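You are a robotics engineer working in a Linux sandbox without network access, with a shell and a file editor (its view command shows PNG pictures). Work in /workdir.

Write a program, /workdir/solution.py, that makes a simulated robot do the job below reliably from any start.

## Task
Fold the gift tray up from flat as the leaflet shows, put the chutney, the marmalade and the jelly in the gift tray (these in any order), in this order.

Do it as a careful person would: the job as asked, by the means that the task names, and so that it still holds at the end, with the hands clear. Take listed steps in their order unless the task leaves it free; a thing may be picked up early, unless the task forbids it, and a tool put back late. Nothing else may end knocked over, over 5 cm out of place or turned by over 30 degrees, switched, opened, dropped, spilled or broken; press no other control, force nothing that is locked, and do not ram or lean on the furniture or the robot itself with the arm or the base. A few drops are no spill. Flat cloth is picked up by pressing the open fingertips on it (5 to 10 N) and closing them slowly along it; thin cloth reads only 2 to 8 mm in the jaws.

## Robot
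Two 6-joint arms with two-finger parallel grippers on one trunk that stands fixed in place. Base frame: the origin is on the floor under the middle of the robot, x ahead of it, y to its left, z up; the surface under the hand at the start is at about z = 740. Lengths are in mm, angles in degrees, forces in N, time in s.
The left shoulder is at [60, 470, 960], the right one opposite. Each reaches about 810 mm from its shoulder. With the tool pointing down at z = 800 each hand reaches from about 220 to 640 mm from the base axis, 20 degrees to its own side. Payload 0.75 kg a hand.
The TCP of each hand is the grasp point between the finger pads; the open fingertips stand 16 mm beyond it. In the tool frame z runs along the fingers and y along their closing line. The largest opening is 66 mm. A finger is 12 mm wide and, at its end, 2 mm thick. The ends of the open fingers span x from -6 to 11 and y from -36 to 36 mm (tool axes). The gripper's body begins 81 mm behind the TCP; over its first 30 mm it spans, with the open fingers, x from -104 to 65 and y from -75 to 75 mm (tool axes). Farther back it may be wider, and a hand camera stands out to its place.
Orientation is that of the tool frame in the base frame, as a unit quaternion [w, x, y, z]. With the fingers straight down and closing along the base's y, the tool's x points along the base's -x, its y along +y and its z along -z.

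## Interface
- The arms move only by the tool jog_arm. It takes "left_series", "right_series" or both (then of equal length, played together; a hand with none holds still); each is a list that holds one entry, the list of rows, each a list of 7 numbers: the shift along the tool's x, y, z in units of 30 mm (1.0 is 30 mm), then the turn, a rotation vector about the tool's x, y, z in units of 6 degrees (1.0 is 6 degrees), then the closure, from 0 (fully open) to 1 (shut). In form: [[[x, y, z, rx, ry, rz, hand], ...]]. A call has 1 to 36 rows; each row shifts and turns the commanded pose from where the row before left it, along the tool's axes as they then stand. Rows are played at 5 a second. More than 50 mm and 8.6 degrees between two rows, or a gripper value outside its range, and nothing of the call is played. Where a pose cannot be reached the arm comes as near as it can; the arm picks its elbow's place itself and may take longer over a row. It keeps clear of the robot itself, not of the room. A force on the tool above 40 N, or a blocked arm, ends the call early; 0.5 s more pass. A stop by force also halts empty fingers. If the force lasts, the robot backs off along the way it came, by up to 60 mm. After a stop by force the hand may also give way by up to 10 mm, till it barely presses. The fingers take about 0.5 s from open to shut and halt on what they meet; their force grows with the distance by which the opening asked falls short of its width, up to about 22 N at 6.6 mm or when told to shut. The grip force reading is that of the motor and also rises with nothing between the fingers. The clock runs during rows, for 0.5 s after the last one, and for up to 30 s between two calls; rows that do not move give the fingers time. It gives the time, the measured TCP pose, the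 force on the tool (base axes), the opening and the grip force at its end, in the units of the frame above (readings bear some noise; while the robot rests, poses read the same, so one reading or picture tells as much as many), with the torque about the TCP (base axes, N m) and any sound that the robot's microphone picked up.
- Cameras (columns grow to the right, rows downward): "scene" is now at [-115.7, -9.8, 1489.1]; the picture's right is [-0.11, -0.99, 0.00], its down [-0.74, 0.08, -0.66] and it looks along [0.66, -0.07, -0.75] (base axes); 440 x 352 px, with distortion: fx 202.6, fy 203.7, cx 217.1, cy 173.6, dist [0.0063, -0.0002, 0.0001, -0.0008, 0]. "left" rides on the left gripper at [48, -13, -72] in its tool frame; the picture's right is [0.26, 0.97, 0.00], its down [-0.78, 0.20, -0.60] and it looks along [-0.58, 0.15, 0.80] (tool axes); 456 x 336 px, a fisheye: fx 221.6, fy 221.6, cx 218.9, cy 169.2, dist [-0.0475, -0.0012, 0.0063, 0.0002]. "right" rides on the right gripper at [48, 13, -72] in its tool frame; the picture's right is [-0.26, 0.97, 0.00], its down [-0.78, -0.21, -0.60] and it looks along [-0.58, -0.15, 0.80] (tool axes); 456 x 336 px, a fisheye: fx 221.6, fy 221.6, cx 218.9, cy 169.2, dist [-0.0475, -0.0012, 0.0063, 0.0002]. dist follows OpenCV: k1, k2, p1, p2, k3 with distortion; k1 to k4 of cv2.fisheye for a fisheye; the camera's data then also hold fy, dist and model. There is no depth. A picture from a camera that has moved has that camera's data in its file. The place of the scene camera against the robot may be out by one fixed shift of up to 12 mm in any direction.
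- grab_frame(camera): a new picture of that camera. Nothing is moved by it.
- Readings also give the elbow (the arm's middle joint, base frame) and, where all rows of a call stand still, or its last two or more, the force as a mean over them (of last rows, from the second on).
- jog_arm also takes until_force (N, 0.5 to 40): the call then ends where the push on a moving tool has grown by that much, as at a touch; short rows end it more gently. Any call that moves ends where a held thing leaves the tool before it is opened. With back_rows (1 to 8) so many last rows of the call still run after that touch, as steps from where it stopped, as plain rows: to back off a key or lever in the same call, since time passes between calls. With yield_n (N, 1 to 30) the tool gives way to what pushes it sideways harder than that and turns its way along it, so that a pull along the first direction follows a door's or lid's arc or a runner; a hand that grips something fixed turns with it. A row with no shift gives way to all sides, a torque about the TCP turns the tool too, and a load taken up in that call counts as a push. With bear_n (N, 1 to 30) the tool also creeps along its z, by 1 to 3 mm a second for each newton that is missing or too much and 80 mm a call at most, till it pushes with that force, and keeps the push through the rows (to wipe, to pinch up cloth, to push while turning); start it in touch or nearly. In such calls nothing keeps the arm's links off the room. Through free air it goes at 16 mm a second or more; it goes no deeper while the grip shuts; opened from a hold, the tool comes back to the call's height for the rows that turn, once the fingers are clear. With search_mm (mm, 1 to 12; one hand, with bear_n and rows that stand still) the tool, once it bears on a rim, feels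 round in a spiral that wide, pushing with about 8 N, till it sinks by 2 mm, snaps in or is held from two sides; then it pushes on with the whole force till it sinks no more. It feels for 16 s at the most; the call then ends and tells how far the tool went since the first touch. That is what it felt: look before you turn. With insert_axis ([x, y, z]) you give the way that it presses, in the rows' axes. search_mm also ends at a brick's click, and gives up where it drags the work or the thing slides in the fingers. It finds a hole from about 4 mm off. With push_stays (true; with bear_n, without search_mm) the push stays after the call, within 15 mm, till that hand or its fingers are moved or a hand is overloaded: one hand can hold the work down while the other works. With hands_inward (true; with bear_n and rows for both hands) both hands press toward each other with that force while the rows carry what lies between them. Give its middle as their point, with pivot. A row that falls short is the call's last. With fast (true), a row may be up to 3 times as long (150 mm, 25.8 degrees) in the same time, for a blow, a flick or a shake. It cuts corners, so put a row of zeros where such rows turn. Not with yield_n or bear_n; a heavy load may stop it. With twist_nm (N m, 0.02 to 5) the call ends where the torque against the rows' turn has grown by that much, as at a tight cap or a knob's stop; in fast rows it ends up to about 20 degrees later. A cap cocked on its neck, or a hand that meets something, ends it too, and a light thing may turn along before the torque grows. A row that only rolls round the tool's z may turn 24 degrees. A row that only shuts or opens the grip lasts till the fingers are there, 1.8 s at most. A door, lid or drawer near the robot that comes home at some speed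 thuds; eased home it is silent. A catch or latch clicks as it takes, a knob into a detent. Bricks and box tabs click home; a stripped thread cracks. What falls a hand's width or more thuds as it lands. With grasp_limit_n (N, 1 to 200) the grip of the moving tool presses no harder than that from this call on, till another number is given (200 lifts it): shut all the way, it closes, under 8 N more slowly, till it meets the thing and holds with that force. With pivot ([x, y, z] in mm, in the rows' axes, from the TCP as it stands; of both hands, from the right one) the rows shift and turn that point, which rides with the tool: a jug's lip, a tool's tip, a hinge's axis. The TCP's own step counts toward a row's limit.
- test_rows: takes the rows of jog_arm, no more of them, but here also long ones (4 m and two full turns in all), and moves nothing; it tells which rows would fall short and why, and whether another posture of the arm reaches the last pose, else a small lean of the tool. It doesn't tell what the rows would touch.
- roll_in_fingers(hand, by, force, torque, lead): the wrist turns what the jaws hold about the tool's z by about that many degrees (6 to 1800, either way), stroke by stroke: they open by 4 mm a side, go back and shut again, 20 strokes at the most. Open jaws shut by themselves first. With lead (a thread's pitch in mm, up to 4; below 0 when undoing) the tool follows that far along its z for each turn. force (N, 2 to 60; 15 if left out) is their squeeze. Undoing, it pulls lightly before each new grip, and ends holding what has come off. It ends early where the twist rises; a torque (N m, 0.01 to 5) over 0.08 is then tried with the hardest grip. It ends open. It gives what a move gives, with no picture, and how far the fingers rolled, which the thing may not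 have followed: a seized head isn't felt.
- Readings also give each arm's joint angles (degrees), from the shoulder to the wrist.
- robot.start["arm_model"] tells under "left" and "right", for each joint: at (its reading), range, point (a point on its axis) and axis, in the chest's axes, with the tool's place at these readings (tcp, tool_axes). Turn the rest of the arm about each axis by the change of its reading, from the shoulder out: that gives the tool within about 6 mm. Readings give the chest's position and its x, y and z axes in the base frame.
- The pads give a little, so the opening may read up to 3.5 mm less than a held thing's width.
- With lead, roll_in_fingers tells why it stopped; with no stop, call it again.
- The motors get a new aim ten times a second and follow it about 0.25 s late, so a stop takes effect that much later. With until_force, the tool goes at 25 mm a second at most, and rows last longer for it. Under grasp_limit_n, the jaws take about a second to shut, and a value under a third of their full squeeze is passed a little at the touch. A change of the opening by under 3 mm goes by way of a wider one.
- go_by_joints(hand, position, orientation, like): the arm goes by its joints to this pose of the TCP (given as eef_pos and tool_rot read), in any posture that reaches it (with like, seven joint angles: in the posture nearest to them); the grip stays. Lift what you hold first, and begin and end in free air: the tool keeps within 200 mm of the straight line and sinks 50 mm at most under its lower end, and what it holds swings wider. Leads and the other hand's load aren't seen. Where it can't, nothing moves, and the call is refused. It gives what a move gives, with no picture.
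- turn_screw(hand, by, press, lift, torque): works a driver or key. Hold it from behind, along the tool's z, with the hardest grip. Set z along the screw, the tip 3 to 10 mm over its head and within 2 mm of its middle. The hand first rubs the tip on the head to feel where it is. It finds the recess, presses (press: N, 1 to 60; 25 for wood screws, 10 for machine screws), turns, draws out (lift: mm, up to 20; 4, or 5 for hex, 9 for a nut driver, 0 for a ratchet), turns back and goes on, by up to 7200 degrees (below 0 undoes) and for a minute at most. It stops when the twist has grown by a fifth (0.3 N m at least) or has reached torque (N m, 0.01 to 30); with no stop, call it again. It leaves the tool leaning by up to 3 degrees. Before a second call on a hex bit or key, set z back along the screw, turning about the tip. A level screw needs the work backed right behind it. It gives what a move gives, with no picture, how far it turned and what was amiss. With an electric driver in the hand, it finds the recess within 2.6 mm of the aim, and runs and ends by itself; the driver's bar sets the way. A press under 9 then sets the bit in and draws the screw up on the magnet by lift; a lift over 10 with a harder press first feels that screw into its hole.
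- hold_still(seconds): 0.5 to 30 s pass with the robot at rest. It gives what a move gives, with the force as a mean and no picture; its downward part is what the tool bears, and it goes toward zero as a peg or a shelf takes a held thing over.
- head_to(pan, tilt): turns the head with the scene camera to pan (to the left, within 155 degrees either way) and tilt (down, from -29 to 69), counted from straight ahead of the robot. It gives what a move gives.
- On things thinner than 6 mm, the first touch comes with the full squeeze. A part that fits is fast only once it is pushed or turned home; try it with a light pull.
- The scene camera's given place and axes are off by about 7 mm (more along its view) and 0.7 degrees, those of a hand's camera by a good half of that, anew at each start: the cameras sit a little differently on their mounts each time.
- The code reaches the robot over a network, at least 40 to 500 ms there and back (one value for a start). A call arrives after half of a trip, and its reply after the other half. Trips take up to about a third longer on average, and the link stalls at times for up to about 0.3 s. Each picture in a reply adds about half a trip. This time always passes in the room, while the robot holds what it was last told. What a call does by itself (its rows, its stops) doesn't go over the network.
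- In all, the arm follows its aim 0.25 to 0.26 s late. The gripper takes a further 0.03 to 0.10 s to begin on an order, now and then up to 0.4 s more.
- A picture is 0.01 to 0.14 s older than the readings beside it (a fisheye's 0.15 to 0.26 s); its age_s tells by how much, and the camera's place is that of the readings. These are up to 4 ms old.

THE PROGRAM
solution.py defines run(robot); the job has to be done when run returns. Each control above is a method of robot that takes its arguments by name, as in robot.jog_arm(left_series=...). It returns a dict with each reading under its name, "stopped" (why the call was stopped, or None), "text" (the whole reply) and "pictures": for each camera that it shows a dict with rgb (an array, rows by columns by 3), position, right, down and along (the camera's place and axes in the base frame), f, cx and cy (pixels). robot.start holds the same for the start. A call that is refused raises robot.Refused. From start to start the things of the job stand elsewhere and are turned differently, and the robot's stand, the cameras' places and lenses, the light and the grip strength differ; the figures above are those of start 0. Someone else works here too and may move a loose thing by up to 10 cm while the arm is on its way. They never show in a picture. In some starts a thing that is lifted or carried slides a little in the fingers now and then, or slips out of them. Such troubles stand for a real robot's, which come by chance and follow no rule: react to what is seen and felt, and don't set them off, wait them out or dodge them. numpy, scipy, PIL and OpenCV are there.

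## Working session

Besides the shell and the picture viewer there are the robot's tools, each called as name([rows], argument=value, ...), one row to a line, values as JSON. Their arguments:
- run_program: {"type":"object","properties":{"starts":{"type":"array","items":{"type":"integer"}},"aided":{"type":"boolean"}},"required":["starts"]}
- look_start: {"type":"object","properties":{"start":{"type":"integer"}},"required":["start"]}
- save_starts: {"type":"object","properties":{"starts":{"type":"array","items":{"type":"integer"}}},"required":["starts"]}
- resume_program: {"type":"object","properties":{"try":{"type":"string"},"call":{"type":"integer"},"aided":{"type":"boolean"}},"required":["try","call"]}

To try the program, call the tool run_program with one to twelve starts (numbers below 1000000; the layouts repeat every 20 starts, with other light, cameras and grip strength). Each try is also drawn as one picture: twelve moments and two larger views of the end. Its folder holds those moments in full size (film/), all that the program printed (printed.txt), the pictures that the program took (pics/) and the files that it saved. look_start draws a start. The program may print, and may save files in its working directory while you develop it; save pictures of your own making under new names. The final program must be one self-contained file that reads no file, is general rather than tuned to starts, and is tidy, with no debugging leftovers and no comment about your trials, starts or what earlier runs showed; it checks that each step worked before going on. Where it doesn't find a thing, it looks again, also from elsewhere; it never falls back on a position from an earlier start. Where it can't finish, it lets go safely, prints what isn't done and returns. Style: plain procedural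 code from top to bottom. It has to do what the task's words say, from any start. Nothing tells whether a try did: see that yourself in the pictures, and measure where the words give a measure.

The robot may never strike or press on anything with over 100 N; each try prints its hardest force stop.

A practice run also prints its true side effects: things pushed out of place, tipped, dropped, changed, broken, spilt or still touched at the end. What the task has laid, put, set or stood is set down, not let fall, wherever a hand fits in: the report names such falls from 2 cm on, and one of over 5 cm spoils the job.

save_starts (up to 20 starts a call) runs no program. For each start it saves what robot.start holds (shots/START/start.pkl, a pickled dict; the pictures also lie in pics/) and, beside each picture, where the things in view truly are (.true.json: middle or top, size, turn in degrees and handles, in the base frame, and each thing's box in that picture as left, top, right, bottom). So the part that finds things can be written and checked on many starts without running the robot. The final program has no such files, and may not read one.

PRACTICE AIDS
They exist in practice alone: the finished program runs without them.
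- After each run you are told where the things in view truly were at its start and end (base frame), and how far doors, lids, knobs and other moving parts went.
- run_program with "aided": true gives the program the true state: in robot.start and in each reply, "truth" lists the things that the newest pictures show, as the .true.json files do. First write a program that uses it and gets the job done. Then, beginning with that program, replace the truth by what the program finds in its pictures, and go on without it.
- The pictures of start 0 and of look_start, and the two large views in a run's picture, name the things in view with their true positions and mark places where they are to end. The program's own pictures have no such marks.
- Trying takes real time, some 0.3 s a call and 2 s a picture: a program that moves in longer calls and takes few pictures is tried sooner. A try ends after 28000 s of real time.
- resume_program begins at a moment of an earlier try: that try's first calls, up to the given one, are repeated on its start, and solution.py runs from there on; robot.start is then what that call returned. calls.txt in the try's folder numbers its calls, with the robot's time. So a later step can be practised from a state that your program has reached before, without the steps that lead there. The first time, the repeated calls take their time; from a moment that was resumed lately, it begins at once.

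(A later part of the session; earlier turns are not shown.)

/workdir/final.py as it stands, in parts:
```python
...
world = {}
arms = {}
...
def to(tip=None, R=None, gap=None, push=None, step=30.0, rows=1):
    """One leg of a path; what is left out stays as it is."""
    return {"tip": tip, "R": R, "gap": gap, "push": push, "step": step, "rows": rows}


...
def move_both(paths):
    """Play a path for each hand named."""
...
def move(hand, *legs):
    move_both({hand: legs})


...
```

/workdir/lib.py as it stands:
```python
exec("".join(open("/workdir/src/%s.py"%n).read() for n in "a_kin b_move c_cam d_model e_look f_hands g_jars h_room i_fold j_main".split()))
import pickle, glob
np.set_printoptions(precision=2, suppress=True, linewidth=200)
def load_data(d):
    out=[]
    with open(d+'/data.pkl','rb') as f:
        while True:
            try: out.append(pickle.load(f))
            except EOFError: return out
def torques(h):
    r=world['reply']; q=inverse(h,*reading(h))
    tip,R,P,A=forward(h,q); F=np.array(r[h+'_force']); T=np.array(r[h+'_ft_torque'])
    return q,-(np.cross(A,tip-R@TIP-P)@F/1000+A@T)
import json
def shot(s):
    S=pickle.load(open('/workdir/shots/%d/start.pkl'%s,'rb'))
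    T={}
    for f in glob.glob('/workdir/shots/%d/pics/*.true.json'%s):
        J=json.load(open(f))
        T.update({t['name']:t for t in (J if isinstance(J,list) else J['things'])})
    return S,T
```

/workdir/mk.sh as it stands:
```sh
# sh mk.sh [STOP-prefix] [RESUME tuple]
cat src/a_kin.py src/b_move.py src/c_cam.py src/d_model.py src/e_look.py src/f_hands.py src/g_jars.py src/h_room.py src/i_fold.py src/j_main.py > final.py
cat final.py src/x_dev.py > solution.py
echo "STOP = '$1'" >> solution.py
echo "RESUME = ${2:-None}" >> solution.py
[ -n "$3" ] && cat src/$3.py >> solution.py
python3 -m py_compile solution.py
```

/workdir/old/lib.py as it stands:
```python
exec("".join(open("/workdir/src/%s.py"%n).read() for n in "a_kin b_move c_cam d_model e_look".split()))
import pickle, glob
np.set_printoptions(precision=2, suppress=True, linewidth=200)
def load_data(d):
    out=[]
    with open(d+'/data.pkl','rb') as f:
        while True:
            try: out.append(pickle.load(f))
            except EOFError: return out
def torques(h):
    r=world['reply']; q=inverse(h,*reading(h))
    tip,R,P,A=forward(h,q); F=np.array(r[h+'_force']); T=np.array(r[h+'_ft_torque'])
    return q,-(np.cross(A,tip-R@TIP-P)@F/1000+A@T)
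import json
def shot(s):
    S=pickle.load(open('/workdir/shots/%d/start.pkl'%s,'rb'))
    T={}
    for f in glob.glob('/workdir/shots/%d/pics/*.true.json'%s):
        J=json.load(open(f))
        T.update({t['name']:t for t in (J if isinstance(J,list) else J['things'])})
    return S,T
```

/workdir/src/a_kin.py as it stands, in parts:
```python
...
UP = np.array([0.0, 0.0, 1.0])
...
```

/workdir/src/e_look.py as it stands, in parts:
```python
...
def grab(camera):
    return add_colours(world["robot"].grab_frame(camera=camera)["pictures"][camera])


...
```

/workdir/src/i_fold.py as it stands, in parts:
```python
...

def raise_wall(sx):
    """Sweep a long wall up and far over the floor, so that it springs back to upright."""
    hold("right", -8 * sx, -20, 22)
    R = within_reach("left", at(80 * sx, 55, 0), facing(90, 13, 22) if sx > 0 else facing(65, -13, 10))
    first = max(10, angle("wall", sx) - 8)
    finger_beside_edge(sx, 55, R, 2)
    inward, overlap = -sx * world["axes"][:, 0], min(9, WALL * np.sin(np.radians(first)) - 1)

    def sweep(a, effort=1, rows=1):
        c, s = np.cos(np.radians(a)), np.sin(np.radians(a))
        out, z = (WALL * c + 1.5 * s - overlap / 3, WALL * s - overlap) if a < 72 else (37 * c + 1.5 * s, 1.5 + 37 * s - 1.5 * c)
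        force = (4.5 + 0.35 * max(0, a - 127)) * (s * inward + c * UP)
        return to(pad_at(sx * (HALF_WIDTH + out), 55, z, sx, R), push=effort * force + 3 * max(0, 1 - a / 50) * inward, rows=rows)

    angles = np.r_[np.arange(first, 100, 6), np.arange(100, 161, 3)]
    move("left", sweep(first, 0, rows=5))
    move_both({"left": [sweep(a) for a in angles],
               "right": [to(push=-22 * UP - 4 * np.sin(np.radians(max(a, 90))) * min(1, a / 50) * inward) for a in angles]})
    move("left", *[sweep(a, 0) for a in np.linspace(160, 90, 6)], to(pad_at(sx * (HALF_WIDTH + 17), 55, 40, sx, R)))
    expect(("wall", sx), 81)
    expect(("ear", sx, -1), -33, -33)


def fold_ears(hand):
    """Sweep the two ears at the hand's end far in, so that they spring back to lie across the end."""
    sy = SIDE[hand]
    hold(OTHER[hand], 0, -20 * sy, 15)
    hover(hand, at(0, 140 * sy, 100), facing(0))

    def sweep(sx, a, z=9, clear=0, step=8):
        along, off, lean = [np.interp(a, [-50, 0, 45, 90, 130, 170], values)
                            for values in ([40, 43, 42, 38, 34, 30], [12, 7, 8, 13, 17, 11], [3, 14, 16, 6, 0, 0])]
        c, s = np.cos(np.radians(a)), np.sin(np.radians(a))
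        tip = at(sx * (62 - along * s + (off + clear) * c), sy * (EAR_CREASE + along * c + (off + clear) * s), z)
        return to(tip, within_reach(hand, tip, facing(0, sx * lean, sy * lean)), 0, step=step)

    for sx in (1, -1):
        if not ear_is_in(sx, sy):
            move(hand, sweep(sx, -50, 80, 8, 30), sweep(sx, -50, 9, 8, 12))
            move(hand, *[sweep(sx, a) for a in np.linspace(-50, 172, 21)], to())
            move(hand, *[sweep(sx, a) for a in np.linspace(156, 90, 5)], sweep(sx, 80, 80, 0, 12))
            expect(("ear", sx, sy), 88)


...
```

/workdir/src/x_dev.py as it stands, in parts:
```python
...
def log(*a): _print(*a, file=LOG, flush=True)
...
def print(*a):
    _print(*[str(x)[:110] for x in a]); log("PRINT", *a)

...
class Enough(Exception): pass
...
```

```bash
cd /workdir; grep -v "look_round\|survey\|hover:\|hold:\|touch:\|take_stock\|let_go\|pick_up\|set_down\|inspect:" runs/031_start7/log.txt | cut -c1-170 | sed -n 14,150p
```

```text
  touch r 2.2
#44 slide_tray:16 l[44 282 3] e[-2 1 0] w0 r[25 -12 3] e[5 -8 0] w0 | @[397 -8 3] 
#45 slide_tray:16 l[48 287 3] e[0 3 0] w0 r[21 -7 3] e[6 -7 0] w0 | @[395 -4 1] 
#46 slide_tray:25 l[48 286 3] e[0 0 0] w0 r[20 -6 3] e[-1 0 0] w0 | 
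  look 10 l 204 0.92 err[-2  0  0] dz1.4 tw [ 2.4 -1.3] 
  look 12 r 94 0.99 err[-4 -1  0] dz3.3 tw [1.4 1.2] 
  touch r 0.4
  look 13 l 125 1.00 err[-1  2 -1] dz-0.5 tw [ 1.3 -2.8] 
#58 finger_beside_edge:3 l[-80 0 19] e[-1 -1 0] w66 | 
  look 14 l 106 0.99 err[0 3 0] dz-0.3 tw [ 1.3 -2.6] 
  touch l 0.5
#62 loosen_wall:13 l[-72 1 4] e[0 1 0] w66 r[65 -33 3] e[-1 0 0] w0 | 
#63 loosen_wall:15 l[-9 13 106] e[28 13 2] w66 | F=3 
#64 loosen_wall:16 l[-50 7 39] e[18 7 4] w66 | 
#65 loosen_wall:17 l[-80 0 27] e[1 0 1] w66 r[64 -33 3] e[-2 0 0] w0 | 
  look 15 l 205 0.93 err[-2  0  0] dz0.8 tw [ 2.7 -1.7] N=-0(1) F=4(4)
PRINT loosen the far wall: not done yet
  look 17 l 206 0.93 err[-2  0  0] dz0.6 tw [ 2.6 -1.4] N=0(1) F=3(4)
  look 18 r 93 0.98 err[-4  0  0] dz2.9 tw [1.4 1.2] 
  touch r 0.0
  look 19 l 124 1.00 err[ 3  3 -1] dz-10.0 tw [ 1.3 -6.5] 
#81 finger_beside_edge:3 l[-79 0 19] e[0 0 0] w66 | 
  look 20 l 114 1.00 err[ 0  2 -1] dz-9.9 tw [ 1.1 -6.5] 
  touch l 0.0
#85 loosen_wall:13 l[-71 5 -2] e[0 5 -6] w66 r[65 -32 3] e[0 -1 0] w0 | @[394 -7 1] 
#86 loosen_wall:15 l[-22 5 107] e[15 4 3] w66 | N=4 F=45 Ro=2 Lo=2 @[412 -7 1] 
#87 loosen_wall:16 l[-60 2 39] e[8 2 4] w66 | N=2 F=20 @[397 -8 1] 
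#88 loosen_wall:17 l[-80 0 26] e[2 0 0] w66 r[65 -32 3] e[0 -1 0] w0 | F=18 
  look 21 l 208 0.93 err[-3  0  0] dz0.1 tw [ 3.  -1.6] N=-1(1) F=17(18)
== loosen the near wall call 91 t=195
  look 23 r 156 1.00 err[-2  4  1] dz2.2 tw [0.9 0.1] 
  touch r 1.0
  look 24 l 118 1.00 err[0 2 0] dz-4.2 tw [ 2.8 -0.5] 
#101 finger_beside_edge:3 l[81 69 22] e[2 -1 3] w66 | 
  look 25 l 97 0.97 err[1 3 0] dz-3.2 tw [ 2.8 -0.6] 
  touch l 2.9
#105 loosen_wall:13 l[66 71 6] e[-6 1 2] w66 r[-74 41 3] e[-3 -1 0] w0 | F=20 
#106 loosen_wall:15 l[22 69 98] e[-15 -2 -7] w66 | N=33 F=32 @[384 -11 2] 
#107 loosen_wall:16 l[62 62 40] e[-6 -8 5] w66 | N=10 F=22 @[394 -11 2] 
#108 loosen_wall:17 l[83 70 29] e[1 0 3] w66 r[-74 40 3] e[-3 -2 0] w0 | 
  look 26 l 202 0.93 err[-2  0  0] dz0.1 tw [ 2.6 -1.4] N=8(10) F=19(20)
== raise the far wall call 111 t=248
  look 28 r 130 0.94 err[-2  0  1] dz3.4 tw [0.9 0.2] 
  touch r 0.9
  look 29 l 119 0.98 err[3 5 0] dz-3.4 tw [ 3.5 -0.9] 
#121 finger_beside_edge:3 l[83 53 25] e[3 -1 3] w66 | 
  look 30 l 97 0.98 err[3 5 0] dz-3.6 tw [ 3.4 -0.6] 
  touch l 6.1
#125 raise_wall:15 l[66 50 9] e[-3 -5 0] w66 | 
#126 raise_wall:16 l[24 57 41] e[31 2 18] w66 r[-19 -19 7] e[-6 5 4] w0 | F=57 @[378 -13 11] !! ['stopped in row 17 (right hand): the force on the tool passed its limit a
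PRINT raise the far wall: stopped in row 17 (right hand): the force on the tool passed its limit at 40 N (the readings are from after the stop); the commanded pose is now
  look 32 l 160 0.94 err[ 3 -2  0] dz-5.7 tw [ 1.4 -0.1] F=23(42)
  touch l -3.1
  look 33 r 115 0.88 err[-8 -7  1] dz3.6 tw [-0.6  3.8] F=26(42)
  touch r 1.5
#145 slide_tray:16 l[59 146 3] e[-4 -3 0] w0 r[5 -76 3] e[5 -8 0] w0 | @[393 2 6] 
#146 slide_tray:16 l[65 152 3] e[-1 -1 0] w0 r[-3 -67 3] e[1 -5 0] w0 | @[390 9 3] 
#147 slide_tray:16 l[66 153 3] e[1 1 0] w0 r[-3 -66 3] e[-2 -1 0] w0 | 
#148 slide_tray:16 l[66 153 3] e[4 3 0] w0 r[-3 -66 3] e[-6 3 0] w0 | 
#149 slide_tray:25 l[66 153 3] e[0 0 0] w0 r[-3 -66 3] e[0 0 0] w0 | 
  look 34 l 199 0.90 err[-3  0  0] dz2.0 tw [ 2.7 -1.1] F=27(41)
  look 36 l 215 0.98 err[-2  0  0] dz1.3 tw [ 2.7 -1.2] N=10(10) F=38(41) nr=1(0) nl=-10(0) fr=2(0) fl=-11(0)
  look 37 r 131 1.00 err[-4 -1  1] dz4.4 tw [0.7 0.7] 
  touch r 1.6
  look 38 l 119 0.96 err[2 3 0] dz-2.7 tw [ 3.1 -0.5] 
#164 finger_beside_edge:3 l[83 53 25] e[3 -1 3] w66 | 
  look 39 l 82 0.96 err[4 2 0] dz-3.8 tw [ 3.  -0.2] 
  touch l 5.2
#168 raise_wall:15 l[58 50 21] e[-5 -4 -1] w66 | 
#169 raise_wall:16 l[27 54 41] e[35 -1 18] w66 r[-17 -19 7] e[-1 4 4] w0 | F=54 @[374 5 10] !! ['stopped in row 11 (right hand): the force on the tool passed its limit at
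PRINT raise the far wall: stopped in row 11 (right hand): the force on the tool passed its limit at 40 N (the readings are from after the stop); the commanded pose is now
  look 41 l 210 0.95 err[-2  1  0] dz1.1 tw [ 2.7 -1.6] N=9(10) F=42(43) nr=1(0) nl=-1(0) fr=2(0) fl=-3(0)
  look 42 r 118 0.94 err[-4  0  1] dz4.6 tw [0.8 0.5] 
  touch r 1.9
  look 43 l 113 0.95 err[3 4 1] dz-1.3 tw [ 2.9 -0.9] 
#188 finger_beside_edge:3 l[80 53 24] e[1 -1 2] w66 | 
  look 44 l 74 0.93 err[3 4 1] dz-1.7 tw [ 2.8 -0.5] 
  touch l 7.2
#192 raise_wall:15 l[56 53 22] e[-6 -2 -2] w66 | 
#193 raise_wall:16 l[-8 56 28] e[0 2 5] w66 r[-14 -21 3] e[-1 1 0] w0 | F=150 fr=-39 fl=-39 
#194 raise_wall:18 l[44 56 48] e[0 1 1] w66 | F=80 fr=-27 fl=-27 
  look 45 l 228 0.94 err[-2  0  0] dz0.8 tw [ 2.4 -1.2] N=12(10) F=78(80) nr=1(0) nl=-11(0) fr=-24(-27) fl=-29(-27)
== raise the near wall call 197 t=434
  look 47 l 157 1.00 err[2 1 1] dz-1.9 tw [ 2.2 -0.6] 
  touch l 0.6
  look 48 r 108 0.96 err[-2 -3  1] dz4.2 tw [0.7 1. ] 
  touch r 1.8
#210 slide_tray:16 l[27 60 3] e[-10 -1 0] w0 r[10 -64 3] e[3 -4 0] w0 | @[389 2 9] 
#211 slide_tray:16 l[33 60 3] e[-14 -3 0] w0 r[12 -64 3] e[8 -8 0] w0 | @[392 2 8] 
#212 slide_tray:16 l[35 59 3] e[-15 -6 0] w0 r[12 -65 3] e[13 -12 0] w0 | 
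#213 slide_tray:16 l[42 64 4] e[-10 -4 1] w0 r[9 -63 3] e[15 -14 0] w0 | 
#214 slide_tray:25 l[43 65 4] e[1 1 1] w0 r[5 -63 3] e[-4 -1 0] w0 | 
  look 49 l 226 0.93 err[-3  0  0] dz0.5 tw [ 2.5 -1. ] 
  look 51 r 121 0.98 err[-4 -2  1] dz4.2 tw [0.8 1. ] 
  touch r 1.3
  look 52 l 131 0.99 err[0 2 0] dz1.0 tw [ 0.5 -1.3] 
#226 finger_beside_edge:3 l[-84 42 23] e[-1 0 -1] w66 | 
  look 53 l 112 1.00 err[1 3 1] dz1.7 tw [ 0. -1.] 
  touch l 3.2
#230 raise_wall:15 l[-75 42 9] e[-2 0 -1] w66 | 
#231 raise_wall:16 l[1 41 29] e[-3 -1 4] w66 r[2 -24 3] e[-1 0 0] w0 | N=151 nr=-42 nl=-42 
#232 raise_wall:18 l[-49 41 49] e[-2 0 0] w66 | N=81 nr=-29 nl=-29 
  look 54 l 232 0.91 err[-2  0  0] dz1.4 tw [ 2.6 -1.6] N=79(80) F=78(80) nr=-23(-29) nl=-32(-29) fr=-24(-27) fl=-28(-27)
== fold the left ears in call 235 t=522
  look 56 r 125 0.99 err[-3  0  0] dz4.2 tw [0.8 0.5] 
  touch r 1.1
  look 57 l 109 0.98 err[-6  2 -1] dz-0.2 tw [ 3.1 -0.1] 
#245 fold_ears:15 l[107 129 11] e[1 1 2] w0 | 
#246 fold_ears:16 l[46 89 13] e[-1 0 4] w0 | F=78 fl=167 
#247 fold_ears:17 l[24 134 82] e[-2 -2 2] w0 | fl=87 
#248 fold_ears:15 l[-110 129 11] e[-4 2 2] w0 | 
#249 fold_ears:16 l[-45 92 12] e[2 3 3] w0 | N=79 nl=172 
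#250 fold_ears:17 l[-27 138 81] e[-1 2 1] w0 | nl=89 
  look 58 l 260 0.92 err[-2  0  0] dz0.5 tw [ 2.4 -1. ] N=78(79) F=77(78) nl=116(89) fl=118(87)
== fold the right ears in call 252 t=577
  look 60 l 114 0.94 err[4 3 0] dz-4.4 tw [ 2.4 -0.1] nl=116(89) fl=118(87)
  touch l 0.0
  look 61 r 98 0.93 err[-2 -5  0] dz1.3 tw [-0.3  2. ] nl=116(89) fl=118(87)
#262 fold_ears:15 r[105 -126 10] e[-1 1 1] w0 | 
#263 fold_ears:16 r[45 -87 9] e[-2 2 0] w0 | F=76 fr=168 
#264 fold_ears:17 r[24 -135 81] e[-2 1 1] w0 | fr=87 
#265 fold_ears:15 r[-110 -128 8] e[-5 0 -1] w0 | 
#266 fold_ears:16 r[-46 -90 10] e[1 -1 1] w0 | N=72 nr=163 
#267 fold_ears:17 r[-28 -135 79] e[-2 1 -1] w0 | nr=85 
  look 62 r 188 0.90 err[-2 -2  0] dz2.2 tw [0.6 2.2] N=71(72) F=74(76) nr=88(85) nl=107(89) fr=93(87) fl=114(87)
== loosen the left end call 269 t=631
  look 64 l 144 0.89 err[-3  0 -1] dz1.1 tw [ 1.2 -2.1] nl=107(89) fl=114(87)
#274 loosen_end:5 l[-58 67 12] e[3 -3 4] w2 | N=82 @[393 3 5] 
#275 loosen_end:11 l[-56 92 51] e[4 -1 5] w2 | N=85 Lo=47 @[377 37 4] 
#276 loosen_end:12 l[-69 70 65] e[-1 0 0] w30 | N=81 Lo=20 @[392 3 5] 
  look 65 l 211 0.97 err[-2 -1  0] dz-0.2 tw [ 2.4 -1.5] nl=105(88) fl=112(86) Lo=19(20)
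== roll the left end in call 278 t=658
  look 67 r 91 0.94 err[-3  1  1] dz3.3 tw [0.8 0.3] nl=105(88) fl=105(86)
  touch r 0.7
  look 68 l 75 1.00 err[-1  0  0] dz0.1 tw [ 2.8 -1.6] nl=105(88) fl=105(86)
#288 roll_end:15 l[-1 238 15] e[-1 -1 1] w20 | 
  touch l 1.1
```

```bash
cd /workdir; grep -v "look_round\|survey\|hover:\|hold:\|touch:\|take_stock\|let_go\|pick_up\|set_down\|inspect:" runs/031_start7/log.txt | cut -c1-120 | sed -n 151,162p; echo; grep -v "look_round\|survey\|hover:\|hold:\|touch:\|take_stock\|let_go\|pick_up\|set_down\|inspect:\|finger_bes" runs/031_start0/log.txt | cut -c1-130 | sed -n '12,50p;68,104p'; grep -h -B4 -A7 "down" runs/019_start7/log.txt | cut -c1-150 | sed -n 25,52p
```

```text
#291 roll_end:17 l[0 150 85] e[0 14 33] w66 | Lo=81 Lr=16 Li=13 
#292 roll_end:17 l[-1 130 54] e[-1 -5 2] w66 | fl=95 Lo=87 Lr=65 Li=17 
#293 roll_end:19 l[1 119 49] e[1 4 2] w65 | F=78 nl=114 fl=106 Lo=94 Lr=62 Li=26 
#294 roll_end:20 l[4 104 39] e[4 -4 11] w50 | nl=109 fl=104 Lr=48 Li=60 
#295 roll_end:21 l[3 108 27] e[3 0 6] w30 | nl=89 fl=89 Lo=87 Lr=50 Li=89 !! ['stopped in row 6 (left hand): the held th
#296 roll_end:21 l[4 108 23] e[4 0 2] w27 | fl=90 Lo=89 Li=96 
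#297 roll_end:24 l[1 109 6] e[1 1 -2] w27 | F=80 Li=104 
#298 roll_end:25 l[-2 115 5] e[-2 -1 -2] w19 | Li=114 
#299 roll_end:26 l[0 119 4] e[0 3 -3] w9 | F=82 Lo=91 Lr=57 Li=122 
#300 roll_end:27 l[0 119 3] e[0 1 3] w9 | Lr=60 Li=119 
#301 roll_end:28 l[1 119 5] e[1 1 -2] w9 | 
#302 roll_end:29 l[2 117 7] e[2 0 0] w30 | Lo=87 Lr=44 Li=102 @[388 10 5] 

  jar 7 l chutney moved 2.1 err [3. 1.] dz4.4
  look 8 l 110 0.92 err[-1  3  1] dz2.9 tw [ 0.4 -0.1] 
  touch l 3.5
  look 9 r 134 0.94 err[-3  2  2] dz3.9 tw [0.8 2.2] 
  touch r 2.3
#43 slide_tray:16 l[-100 282 3] e[-1 0 0] w0 r[-80 2 3] e[7 -6 0] w0 | @[427 -8 1] 
#44 slide_tray:16 l[-101 284 3] e[-3 -1 0] w0 r[-93 7 4] e[2 -3 1] w0 | @[423 -6 0] 
#45 slide_tray:16 l[-101 284 3] e[-4 -1 0] w0 r[-93 7 3] e[-4 -3 0] w0 | 
#46 slide_tray:16 l[-101 284 3] e[-6 0 0] w0 r[-93 7 3] e[-9 -2 0] w0 | 
#47 slide_tray:25 l[-101 284 3] e[0 0 0] w0 r[-93 7 3] e[0 0 0] w0 | 
  look 10 l 211 0.96 err[3 3 1] dz1.8 tw [ 0.4 -1. ] 
  look 12 l 116 0.89 err[0 3 1] dz2.2 tw [ 0.3 -0.4] 
  touch l 2.7
  look 13 r 112 0.90 err[-5  1  2] dz4.1 tw [0.  3.1] 
  touch r 2.6
#62 slide_tray:16 l[-14 123 3] e[-3 1 0] w0 r[-23 -84 3] e[-1 -4 0] w0 | @[407 5 0] 
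#63 slide_tray:25 l[-15 123 3] e[-1 0 0] w0 r[-24 -85 3] e[-1 -1 0] w0 | 
  look 14 l 205 0.93 err[2 3 1] dz1.8 tw [ 0.3 -0.8] 
  look 16 r 87 0.99 err[-4  3  1] dz1.8 tw [1.2 2.9] 
  touch r -0.4
  look 17 l 119 1.00 err[2 7 1] dz-0.4 tw [-0.3 -1.7] 
  look 18 l 115 1.00 err[1 6 1] dz0.3 tw [-0.6 -1.5] 
  touch l 0.7
#79 loosen_wall:13 l[-71 1 4] e[1 1 0] w66 r[62 -34 2] e[-3 0 -1] w0 | 
#80 loosen_wall:15 l[-32 0 107] e[5 1 3] w66 | N=4 F=39 Ro=2 @[420 5 -1] 
#81 loosen_wall:16 l[-64 1 38] e[4 1 3] w66 | N=1 F=15 Lo=2 @[408 5 -1] 
#82 loosen_wall:17 l[-81 0 25] e[0 0 -1] w66 r[62 -34 2] e[-3 0 -1] w0 | 
  look 19 l 201 0.93 err[2 3 1] dz1.1 tw [ 0.3 -1.1] N=-0(1) F=13(14)
== loosen the near wall call 85 t=168
  look 21 r 157 1.00 err[-4 10  2] dz-0.5 tw [0.1 2. ] 
  touch r 0.9
  look 22 l 115 0.99 err[0 3 1] dz0.1 tw [ 0.1 -1.3] 
  look 23 l 96 0.97 err[0 4 1] dz0.9 tw [ 0.1 -1.4] 
  touch l 3.1
#99 loosen_wall:13 l[68 70 6] e[-3 0 2] w66 r[-75 45 3] e[-3 -1 0] w0 | 
#100 loosen_wall:15 l[27 70 100] e[-10 -1 -4] w66 | N=33 F=28 @[395 2 0] 
#101 loosen_wall:16 l[62 63 39] e[-7 -7 4] w66 | N=12 F=18 @[404 2 0] 
#102 loosen_wall:17 l[81 69 28] e[-1 -1 2] w66 r[-75 45 3] e[-4 -1 0] w0 | F=17 
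  look 24 l 203 0.93 err[2 3 0] dz0.5 tw [ 0.4 -1.1] N=9(12) F=15(17)
#139 raise_wall:16 l[3 41 27] e[-1 0 2] w66 r[1 -24 2] e[-2 -1 -1] w0 | N=155 nr=-55 nl=-55 
#140 raise_wall:18 l[-48 40 50] e[-1 -2 1] w66 | N=82 nr=-33 nl=-33 
  look 34 l 231 0.90 err[4 3 1] dz1.8 tw [ 0.2 -1.6] N=79(81) F=78(79) nr=-27(-33) nl=-35(-33) fr=-23(-22) fl=-22(-22)
== fold the left ears in call 143 t=320
  look 36 r 128 1.00 err[-2  4  1] dz3.1 tw [0.7 2.7] 
  touch r 1.3
  look 37 l 103 0.97 err[1 5 1] dz0.2 tw [ 1.1 -0.8] 
#153 fold_ears:15 l[106 127 12] e[0 -1 3] w0 | 
#154 fold_ears:16 l[44 86 12] e[-3 -3 3] w0 | F=76 fl=171 
#155 fold_ears:17 l[25 134 81] e[-1 -1 1] w0 | fl=89 
#156 fold_ears:15 l[-108 126 9] e[-3 -2 0] w0 | 
#157 fold_ears:16 l[-46 89 9] e[1 -1 0] w0 | N=80 nl=168 
#158 fold_ears:17 l[-28 134 81] e[-2 -1 1] w0 | nl=87 
  look 38 l 241 0.92 err[1 2 1] dz1.5 tw [ 0.4 -0.7] N=79(80) F=75(76) nl=88(87) fl=125(89)
== fold the right ears in call 160 t=374
  look 40 l 110 0.99 err[0 0 0] dz1.4 tw [ 0.1 -1.2] fl=125(89)
  touch l 2.8
  look 41 r 90 0.96 err[-8  2  2] dz2.6 tw [-0.6  2.8] fl=125(89)
#170 fold_ears:15 r[105 -127 11] e[0 1 2] w0 | 
#171 fold_ears:16 r[45 -88 10] e[-2 1 1] w0 | F=72 fr=166 
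#172 fold_ears:17 r[24 -135 81] e[-2 1 1] w0 | fr=86 
#173 fold_ears:15 r[-108 -128 7] e[-2 -1 -2] w0 | 
#174 fold_ears:16 r[-44 -91 10] e[3 -2 1] w0 | N=72 nr=165 
#175 fold_ears:17 r[-27 -135 80] e[-1 1 0] w0 | nr=86 
  look 42 r 195 0.94 err[-9  3  2] dz3.2 tw [-0.5  4.2] N=70(72) F=69(71) nr=88(86) fr=98(86) fl=111(89)
== loosen the left end call 177 t=428
  look 44 l 153 0.95 err[1 4 1] dz0.1 tw [-0.5 -1.1] fl=112(89)
#182 loosen_end:5 l[-59 66 10] e[1 -4 2] w2 | N=82 
#183 loosen_end:11 l[-62 91 47] e[-2 -2 1] w2 | N=84 Lo=22 Lr=5 Li=3 @[397 42 2] 
#184 loosen_end:12 l[-69 68 66] e[-1 -2 1] w30 | N=82 Lo=7 Lr=1 Li=1 @[406 9 3] 
  look 45 l 209 0.96 err[1 2 0] dz0.6 tw [ 0.2 -0.6] fl=112(88) Lo=7(7)
PRINT loosen the left end: not done yet
  look 47 l 202 0.95 err[1 2 0] dz0.6 tw [ 0.3 -0.5] fl=112(88) Lo=7(7)
  look 48 l 179 0.85 err[14  7  0] dz-0.0 tw [ 0.9 -4. ] fl=112(88)
#193 loosen_end:5 l[-60 67 10] e[1 -3 2] w2 | N=85 @[417 9 2] 
#194 loosen_end:11 l[-61 91 48] e[-1 -1 2] w2 | N=86 Lo=40 @[413 54 4] 
#195 loosen_end:12 l[-69 68 66] e[-1 -2 1] w30 | N=82 Lo=16 @[419 12 3] 
#43 let go [   1.7 -149.2  132.8] f[-1  0 -5] h[ 6 -7 -1] | [364  -5 741] y3 | N=9 F=17
--
  look 9 right shift [ 7.6 -6.4  3.4] twist [2.1 1.4 0.4] 104 0.93 tips [  7.4 -53.2  51.1] [ 7.2  2.8 85.1]
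#47 hold 1.0 [  2.3 -18.6   3.8] f[ 8  9 19] h[ 5 -5 -2] | [364  -5 741] y3 | N=10 F=17
  look 10 left shift [-2.  -6.3 -2.8] twist [ 3.8 -0.5  0. ] 118 0.94 tips [101.2  50.3  71.6] [37.  51.  86.8]
  look 11 left shift [-2.6 -7.8 -1.8] twist [ 3.3 -0.3 -0.3] 99 0.89 tips [112.2  49.9  19.1] [47.9 50.3 34. ]
#51 down 6.9 [110.1  51.8   7.1] f[-1 -1  6] h[ 7  7 21] | [363  -5 741] y3 | N=10 F=17
#53 sweep 50 [-4.1 -1.1 -0.9] [82.  53.6 31.4] f[14 -8 -7] h[-4  4 20] | [361  -6 741] y4 | N=10 F=54
#54 sweep 100 [-5.8 -0.2 -2.9] [48.1 54.4 41.9] f[15 -7 -6] h[-6  2 21] | [361  -6 741] y4 | N=10 F=108
#55 sweep 125 [-3.3  0.   1.4] [35.7 54.5 40.8] f[11 -6 -1] h[-3  0 20] | [361  -6 741] y4 | N=10 F=125
#56 sweep 145 [-3.5 -0.   1.7] [26.1 54.4 32.5] f[10  3 14] h[ 0  5 19] | [361  -6 741] y4 | N=10 F=143 fr=-16 fl=-16
#57 sweep 160 [-2.6 -0.   4. ] [22.1 54.4 26.4] f[11  1 19] h[-1  1 22] | [361  -6 741] y4 | N=10 F=153 fr=-48 fl=-48
#58 free [ 79.4  51.1 100.3] f[-1  0 -5] h[ 0  0 23] | [361  -6 741] y4 | N=10 F=82 fr=-33 fl=-33
  look 12 left shift [-1.1 -8.3  2.5] twist [ 1.  -1.5  0.8] 127 0.98 tips [-43.6  27.7  96. ] [-100.5   54.2   75.5]
  look 13 left shift [-1.3 -6.5  0.6] twist [ 0.8 -1.7  0.3] 108 0.89 tips [-54.3  25.3  34.2] [-110.6   54.1   15.4]
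#62 down 1.3 [-109.5   52.3    1.2] f[-1 -1  6] h[-1  0 24] | [361  -6 741] y4 | N=10 F=82 fr=-33 fl=-33
#64 sweep 50 [-7.  -0.4 -3.4] [-94.   54.5  26.1] f[-10   3  -8] h[ 9  1 21] | [361  -6 741] y4 | N=45 F=82 fr=-33 fl=-33
#65 sweep 100 [ 0.  -0.7 -0.5] [-54.3  53.7  39. ] f[-10   6   2] h[10  3 20] | [361  -7 741] y4 | N=105 F=82 fr=-33 fl=-33
#66 sweep 125 [-2.  -1.2 -1. ] [-41.2  53.5  33.2] f[-11   7   2] h[13  7 19] | [361  -7 741] y4 | N=127 F=82 fr=-33 fl=-33
#67 sweep 145 [-3.4 -1.2  0.9] [-33.3  53.3  26.4] f[-15   6  12] h[ 7  4 19] | [361  -7 741] y4 | N=142 F=82 nr=-14 nl=-14 fr=-33 fl=-33
#68 sweep 160 [-2.9 -1.2  1.8] [-28.   53.3  19. ] f[-11   1  19] h[ 3  2 21] | [361  -7 741] y4 | N=156 F=82 nr=-58 nl=-58 fr=-33 fl=-33
#69 free [-80.7  55.  101.8] f[ 0  1 -4] h[ 3  1 20] | [361  -7 741] y4 | N=83 F=82 nr=-34 nl=-34 fr=-33 fl=-33
== stage 4 call 84
--
  look 16 left shift [ 6.2 -0.   8.3] twist [ 1.4  1.5 -0.6] 100 0.78 tips [ -6.7 172.5 115.2] [ -3.3 238.3 112.6]
== stage 5 call 105
  look 17 left shift [ 7.7 -3.   6.9] twist [ 2.   4.2 -0.5] 77 0.79 tips [  4.3 147.8  83. ] [  3.7 213.2  75.3]
  look 18 left shift [ 0.2 -4.4  8.9] twist [ 2.3  4.1 -0.8] 52 0.70 tips [ -5.6 152.5  32.5] [ -5.6 217.8  23.6]
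```

```bash
cd /workdir; grep -A12 "^== roll" runs/031_start0/log.txt | tail -3 | cut -c1-150; grep "roll_end" runs/031_start0/log.txt | cut -c1-200;  grep -A8 "^#288" runs/031_start7/log.txt | cut -c1-260 | head -5; echo; grep -v "snap\|look" runs/028_start7/log.txt | cut -c1-150;  python3 sv.py 3 1 31:7:13,19,58 31:0:42,44,48
```

```text
  look 52 l 71 0.97 err[3 4 1] dz0.4 tw [ 0.6 -2. ] fl=103(88)
#207 roll_end:15 l[-1 239 14] e[-1 0 0] w20 | 
#208 touch:2 l[-1 239 1] e[-1 0 3] w20 | 
#207 roll_end:15 l[-1 239 14] e[-1 0 0] w20 | 
#210 roll_end:17 l[0 151 85] e[0 15 33] w66 | Lo=76 Lr=21 Li=16 
#211 roll_end:17 l[-2 127 56] e[-2 -9 4] w66 | nl=101 fl=101 Lo=92 Lr=50 Li=24 
#212 roll_end:19 l[0 118 50] e[0 2 3] w65 | nl=133 fl=106 Lo=95 Lr=43 Li=46 
#213 roll_end:20 l[4 102 40] e[4 -6 12] w49 | nl=119 fl=100 Lo=94 Lr=29 Li=77 
#214 roll_end:21 l[4 99 39] e[4 -9 18] w36 | N=80 nl=114 fl=98 Lr=18 Li=91 
#215 roll_end:24 l[4 99 38] e[4 -9 30] w36 | nl=112 Lr=17 Li=95 
#216 roll_end:25 l[4 100 38] e[4 -16 31] w35 | nl=109 fl=95 Lo=92 Lr=14 Li=99 
#217 roll_end:26 l[5 105 37] e[5 -11 30] w26 | N=82 F=73 nl=90 fl=91 Lo=90 Li=111 
#218 roll_end:27 l[5 106 35] e[5 -11 35] w25 | Lr=20 !! ['stopped in row 5 (left hand): the force on the tool passed its limit at 43 N (the readings are from after the ']
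#288 roll_end:15 l[-1 238 15] e[-1 -1 1] w20 | 
#289 touch:2 l[-2 240 1] e[-2 1 3] w20 | 
#290 touch:9 l[-1 239 0] e[-1 0 0] w20 | 
  touch l 1.1
#291 roll_end:17 l[0 150 85] e[0 14 33] w66 | Lo=81 Lr=16 Li=13 

== stage 6 call 123
#105 up 40 [ -0.8 192.1  58.4] f[ 0  3 -5] h[ 3  3 16] | [370 -11 741] y2 | Lo=41 Lr=5 Li=4
#106 up 70 [ -1.2 150.4  84.6] f[-6  8  3] h[ 3  2 16] | [370 -11 741] y2 | Lo=65 Lr=10 Li=8
#107 up 90 [ -1.5 117.1  88.6] f[-6  7  0] h[ 3  2 17] | [370 -11 741] y2 | fl=89 Lo=87
#108 over w66.0 g0 [-0.4 96.4 56.5] f[ 2 -2  7] h[ 3  2 17] | [370 -11 741] y2 | fl=92 Lr=69 Li=11
#109 out w65.8 g0 [ 2.1 84.1 50.7] f[-6  9  4] h[ 3  2 16] | [370 -11 741] y2 | F=82 nl=96 fl=100 Lo=91 Lr=78
#110 down w50.3 g0 [ 3.5 79.4 34.2] f[-5  6  5] h[ 3  2 17] | [370 -11 741] y2 | F=83 nl=98 fl=99 Lr=74 Li=44
   !! 111 ['stopped in row 6 (left hand): the held thing left the tool; the commanded pose is now the measured one']
#112 narrow w27.2 g1 [ 2.2 94.3 23.7] f[ 2 -2  5] h[0 1 1] | [370 -11 741] y2 | N=84 nl=90 fl=90 Lo=88 Lr=91 Li=56
#113 down w27.2 g0 [ 1.3 95.1 10.8] f[ 0 -1  4] h[ 1 -1  0] | [370 -11 741] y2 | Li=66
#114 close w18.7 g8 [ -1.  103.4  11.2] f[ 5 -9  0] h[-1  0  1] | [368 -10 741] y2 | Lr=81 Li=85
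#115 close w8.6 g14 [ -0.2 112.4  11.7] f[ 2 -3  0] h[0 0 1] | [369 -10 742] y2 | Lo=90 Lr=70 Li=110
   !! 116 ['heard: click, click']
#116 push w8.9 g14 [  0.5 112.4   8. ] f[-2  1 22] h[0 0 0] | [369 -10 742] y2 | Lr=81 Li=99
#117 rock w9.8 g18 [ -0.7 112.4   4.4] f[-8 11 19] h[0 1 0] | [369 -11 741] y2 | 
#119 open w29.8 g0 [  1.1 101.    4.8] f[-2  3 -2] h[ 0 -1  0] | [370 -14 741] y1 | 
#120 seat w0.0 g26 [ -2.  117.5  48.5] f[-2  2 17] h[0 0 1] | [370 -14 741] y1 | 
#122 clear [  1.6  84.5 111.1] f[ 0  0 -4] h[1 0 1] | [370 -14 741] y1 | 
== stage 7 call 145
== stage 8 call 147
```

View /workdir/v/a.png

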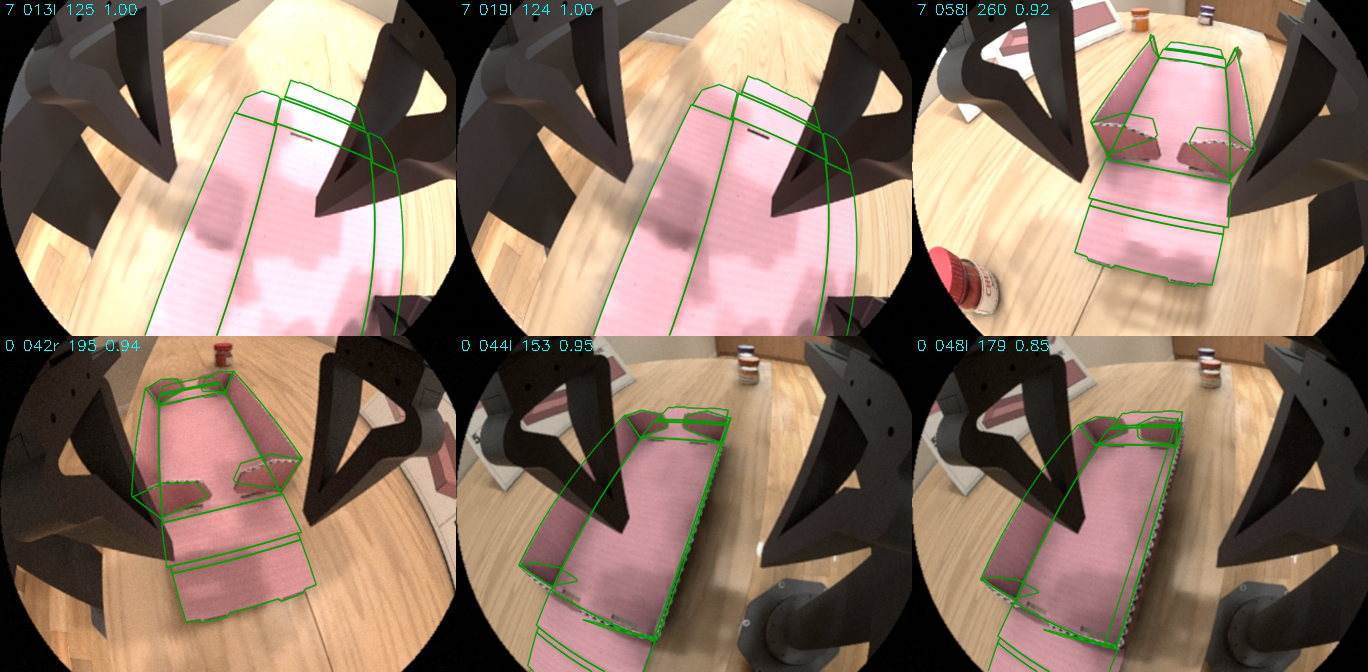

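```bash
cd /workdir; ls runs/031_start7/pics | head -8; ls runs/031_start7/pics | wc -l; sed -n '60,64p;124,127p' runs/031_start7/calls.txt | cut -c1-200; python3 -c "
from lib import *
for run in ('7','0'):
  D=load_data('runs/031_start'+run)
  for i,(r,a) in enumerate(D):
    if a['right'].get('push',[0,0,0])[2]<-20: print(run,i,r['clock'],r['right_force'],r['left_force'],r['stopped'])
"
```

```text
000_left.json
000_left.png
000_right.json
000_right.png
000_scene.json
000_scene.png
005_scene.json
005_scene.png
190
60 105.4 s jog_arm
61 106.4 s jog_arm
62 109.6 s jog_arm
63 116.4 s jog_arm
64 120.0 s jog_arm
124 275.7 s jog_arm
125 277.3 s jog_arm
126 281.2 s jog_arm
127 282.1 s go_by_joints
7 89 264.3 [5.0, 4.1, 21.1] [4.1, -1.1, -1.0] None
7 90 269.8 [5.0, 4.2, 21.2] [0.9, 0.4, 2.2] None
7 91 272.1 [5.0, 4.4, 23.0] [-10.6, 6.4, 2.5] None
7 92 274.7 [5.2, 4.9, 19.8] [-1.5, 3.4, 16.6] None
7 93 275.7 [4.1, 4.0, 22.4] [0.3, 0.6, -2.6] None
7 94 277.3 [2.9, 4.3, 23.0] [15.4, -8.8, -3.8] None
7 95 281.2 [-3.3, -0.9, 2.3] [-7.9, 6.9, 0.5] stopped in row 17 (right hand): the force on the tool passed its limit at 40 N (the readings are from after the stop); the commanded pose is now the measured one
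7 96 282.1 [-1.8, -0.9, 2.3] [-3.8, 3.4, -1.3] None
7 97 282.8 [-2.0, -0.3, 2.3] [-4.0, 2.2, -1.2] None
7 98 284.6 [-1.2, -0.7, 1.4] [-0.2, 0.9, -4.3] None
7 122 349.4 [6.6, 7.5, 20.0] [-1.2, 1.9, 2.5] None
7 123 357.3 [5.6, 7.1, 20.6] [4.5, -3.9, -0.3] None
7 124 358.9 [5.5, 6.7, 20.3] [0.5, -1.1, 2.8] None
7 125 361.3 [4.9, 7.3, 21.6] [-8.8, 6.0, 2.9] None
7 126 363.7 [6.3, 6.6, 20.2] [-7.9, 9.0, 16.1] None
7 127 364.7 [4.5, 5.3, 21.7] [2.9, -1.6, -2.8] None
7 128 366.4 [5.5, 5.5, 22.5] [7.6, -6.6, -3.9] None
7 129 369.3 [-1.5, -1.6, 1.1] [-7.0, 6.1, 2.0] stopped in row 11 (right hand): the force on the tool passed its limit at 40 N (the readings are from after the stop); the commanded pose is now the measured one
7 130 370.1 [-1.7, 0.5, 1.7] [-1.3, 0.6, -0.9] None
7 131 370.9 [-1.7, -0.3, 1.4] [-1.6, 0.7, -1.2] None
7 132 372.7 [-0.8, -0.1, 1.9] [-0.4, 0.7, -3.7] None
7 141 398.3 [10.5, 11.1, 18.9] [0.1, -0.3, 0.6] None
7 142 406.2 [4.8, 6.0, 20.7] [9.1, -7.5, -2.3] None
7 143 408.0 [5.3, 6.4, 19.9] [1.1, -0.8, 3.9] None
7 144 410.3 [5.1, 5.7, 20.1] [-7.3, 4.7, 2.6] None
7 145 412.7 [5.3, 6.3, 20.8] [-2.4, 5.7, 17.8] None
7 146 413.7 [4.4, 5.5, 21.0] [-1.6, 1.6, -2.3] None
7 147 415.3 [4.9, 5.1, 20.7] [9.4, -5.5, -4.9] None
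7 148 422.4 [3.1, 4.8, 21.1] [10.5, 2.7, 20.9] None
7 149 424.6 [1.3, 4.4, 22.7] [-7.0, 4.2, 1.0] None
7 171 490.9 [7.8, 7.9, 20.4] [3.4, -0.9, -0.5] None
7 172 495.5 [6.8, 6.8, 21.6] [1.2, -1.0, 2.5] None
7 173 497.9 [6.1, 6.8, 21.1] [1.5, -0.9, 2.4] None
7 174 500.5 [6.5, 7.6, 21.2] [-1.9, 0.3, 18.4] None
7 175 501.5 [5.6, 5.3, 22.4] [0.9, -3.8, -3.6] None
7 176 503.1 [6.4, 6.6, 21.3] [-9.6, 9.2, 4.2] None
7 177 511.0 [6.1, 2.6, 21.3] [-13.6, 1.7, 21.8] None
7 178 513.4 [4.3, 0.3, 22.4] [4.2, -7.3, -4.3] None
0 85 238.9 [5.0, 4.8, 20.5] [2.7, -0.4, 0.4] None
0 86 244.3 [6.2, 5.2, 20.0] [0.9, 0.1, 3.7] None
0 87 246.6 [6.0, 6.0, 20.6] [-11.8, 6.1, 3.1] None
0 88 249.0 [4.9, 5.5, 20.2] [-8.3, 7.8, 14.4] None
0 89 250.0 [4.7, 3.8, 21.4] [-2.5, 1.7, -3.1] None
0 90 251.6 [4.2, 4.2, 22.8] [15.1, -6.4, -4.9] None
0 91 259.5 [0.7, 3.1, 20.8] [9.7, 2.9, 20.3] None
0 92 261.7 [1.8, 2.0, 19.6] [-9.9, 6.6, 2.3] None
0 99 288.6 [7.3, 7.8, 19.2] [3.8, -0.7, 0.1] None
0 100 293.3 [6.7, 7.4, 19.7] [1.1, -0.6, 2.5] None
0 101 295.7 [7.8, 8.6, 20.2] [2.5, -0.6, 3.0] None
0 102 298.3 [7.9, 8.4, 20.2] [-1.9, 2.3, 14.4] None
0 103 299.3 [6.3, 5.6, 20.7] [0.0, -0.2, -5.0] None
0 104 300.9 [7.5, 7.6, 20.3] [-11.1, 10.0, 3.5] None
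0 105 309.0 [4.4, 2.2, 20.7] [-11.2, 1.4, 17.6] None
0 106 311.2 [2.0, -1.2, 22.0] [5.2, -8.0, -2.8] None
```

```bash
cd /workdir; python3 - <<'EOF'
s=open('src/i_fold.py').read()
i=s.index('def raise_wall'); j=s.index('def fold_ears')
f=s[i:j]
a=f.index('    move_both({"left": [sweep(a)'); b=f.index('    move("left", *[sweep(a, 0)')
f=f[:a]+'''    for part in np.array_split(angles, 9):
        move_both({"left": [sweep(a) for a in part],
               "right": [to(push=-22 * UP - 4 * np.sin(np.radians(max(a, 90))) * min(1, a / 50) * inward) for a in part]})
        log(part[-1], world["reply"]["right_force"], world["reply"]["left_force"], arms["right"]["way"])
        if 70 < part[-1] < 120: grab("scene"); grab("right")
    raise Enough()
'''
open('src/y1.py','w').write(f)
EOF
sh mk.sh "" '("031_start7",111)' y1
```

```text
(no output)
```

resume_program(try="031_start7", call=111, aided=true)

```text
start 7: the program ran to its end; ended at 379 s after 75 calls; force stops 1, the hardest at 40 N; side effects: gift tray is still touched; gift tray back is still touched; picture: runs/032_start7/film.png
truly, at the start (base frame, mm): gift tray middle [373.0, -82.0, 741.0], turned -87.0 degrees; chutney middle [445.0, 258.0, 771.0], turned -23.0 degrees; gift tray inside top [377.0, -82.0, 743.0], turned -87.0 degrees; marmalade middle [546.0, -201.0, 771.0], turned 76.0 degrees; jelly middle [421.0, -435.0, 771.0], turned 110.0 degrees; gift tray right inner wall middle [384.0, -276.0, 741.0], turned to -0.0 degrees (shut 90.0, open 0.0); gift tray right wall top middle [383.0, -251.0, 741.0], turned to -0.0 degrees (shut 90.0, open 0.0); gift tray right back ear middle [461.0, -220.0, 741.0], turned to -0.0 degrees (shut 90.0, open 0.0); gift tray right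 outer wall middle [381.0, -225.0, 741.0], turned to 0.0 degrees (shut 90.0, open 0.0); gift tray left wall top middle [362.0, 87.0, 741.0], turned to -0.0 degrees (shut 90.0, open 0.0); gift tray left inner wall middle [361.0, 113.0, 741.0], turned to -0.0 degrees (shut 90.0, open 0.0); gift tray left outer wall middle [364.0, 61.0, 741.0], turned to 0.0 degrees (shut 90.0, open 0.0); gift tray left front ear middle [284.0, 56.0, 741.0], turned to -0.0 degrees (shut 90.0, open 0.0); gift tray right front ear middle [301.0, -229.0, 741.0], turned to 0.0 degrees (shut 90.0, open 0.0); gift tray left back ear middle [444.0, 66.0, 741.0], turned to 0.0 degrees (shut 90.0, open 0.0); gift tray front wall middle [291.0, -87.0, 741.0], turned to -0.0 degrees (shut 90.0, open 0.0)
truly, at the end (base frame, mm): gift tray middle [390.0, 7.0, 741.0], turned -87.0 degrees; chutney middle [489.0, 303.0, 771.0], turned -12.0 degrees; gift tray inside top [394.0, 7.0, 743.0], turned -87.0 degrees; marmalade middle [566.0, -279.0, 771.0], turned 70.0 degrees; jelly middle [421.0, -435.0, 771.0], turned 110.0 degrees; gift tray back wall middle [429.0, 9.0, 752.0], turned to 152.6 degrees (shut 90.0, open 0.0); gift tray front wall middle [309.0, 2.0, 746.0], turned to 10.2 degrees (shut 90.0, open 0.0); gift tray left back ear middle [431.0, 144.0, 768.0], turned to -48.0 degrees (shut 90.0, open 0.0); gift tray left outer wall middle [382.0, 150.0, 742.0], turned to 0.3 degrees (shut 90.0, open 0.0); gift tray left wall top middle [380.0, 176.0, 742.0], turned to 0.4 degrees (shut 90.0, open 0.0); gift tray left front ear middle [302.0, 145.0, 745.0], turned to 0.2 degrees (shut 90.0, open 0.0); gift tray right outer wall middle [399.0, -136.0, 742.0], turned to 0.6 degrees (shut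 90.0, open 0.0); gift tray right back ear middle [447.0, -125.0, 768.0], turned to -48.0 degrees (shut 90.0, open 0.0); gift tray left inner wall middle [379.0, 201.0, 742.0], turned to 0.1 degrees (shut 90.0, open 0.0); gift tray right front ear middle [319.0, -141.0, 745.0], turned to 0.1 degrees (shut 90.0, open 0.0); gift tray right wall top middle [400.0, -162.0, 742.0], turned to -0.0 degrees (shut 90.0, open 0.0)
truly, parts that move: gift tray right inner wall turns from 90 (shut) to 0 (open) degrees: -0 at the start, -0 to -0 on the way, -0 at the end; gift tray right wall top turns from 90 (shut) to 0 (open) degrees: -0 at the start, -0 to -0 on the way, -0 at the end; gift tray right back ear turns from 90 (shut) to 0 (open) degrees: -0 at the start, -48 to 0.3 on the way, -48 at the end; gift tray right outer wall turns from 90 (shut) to 0 (open) degrees: 0 at the start, 0 to 2.3 on the way, 0.6 at the end; gift tray left wall top turns from 90 (shut) to 0 (open) degrees: -0 at the start, -0.2 to 0.5 on the way, 0.4 at the end; gift tray left inner wall turns from 90 (shut) to 0 (open) degrees: -0 at the start, -0 to 0.2 on the way, 0.1 at the end; gift tray left outer wall turns from 90 (shut) to 0 (open) degrees: 0 at the start, -0.1 to 2.1 on the way, 0.3 at the end; gift tray left front ear turns from 90 (shut) to 0 (open) degrees: -0 at the start, -0 to 0.3 on the way, 0.2 at the end
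raise the far wall: stopped in row 3 (right hand): the force on the tool passed its limit at 40 N (the reading
```

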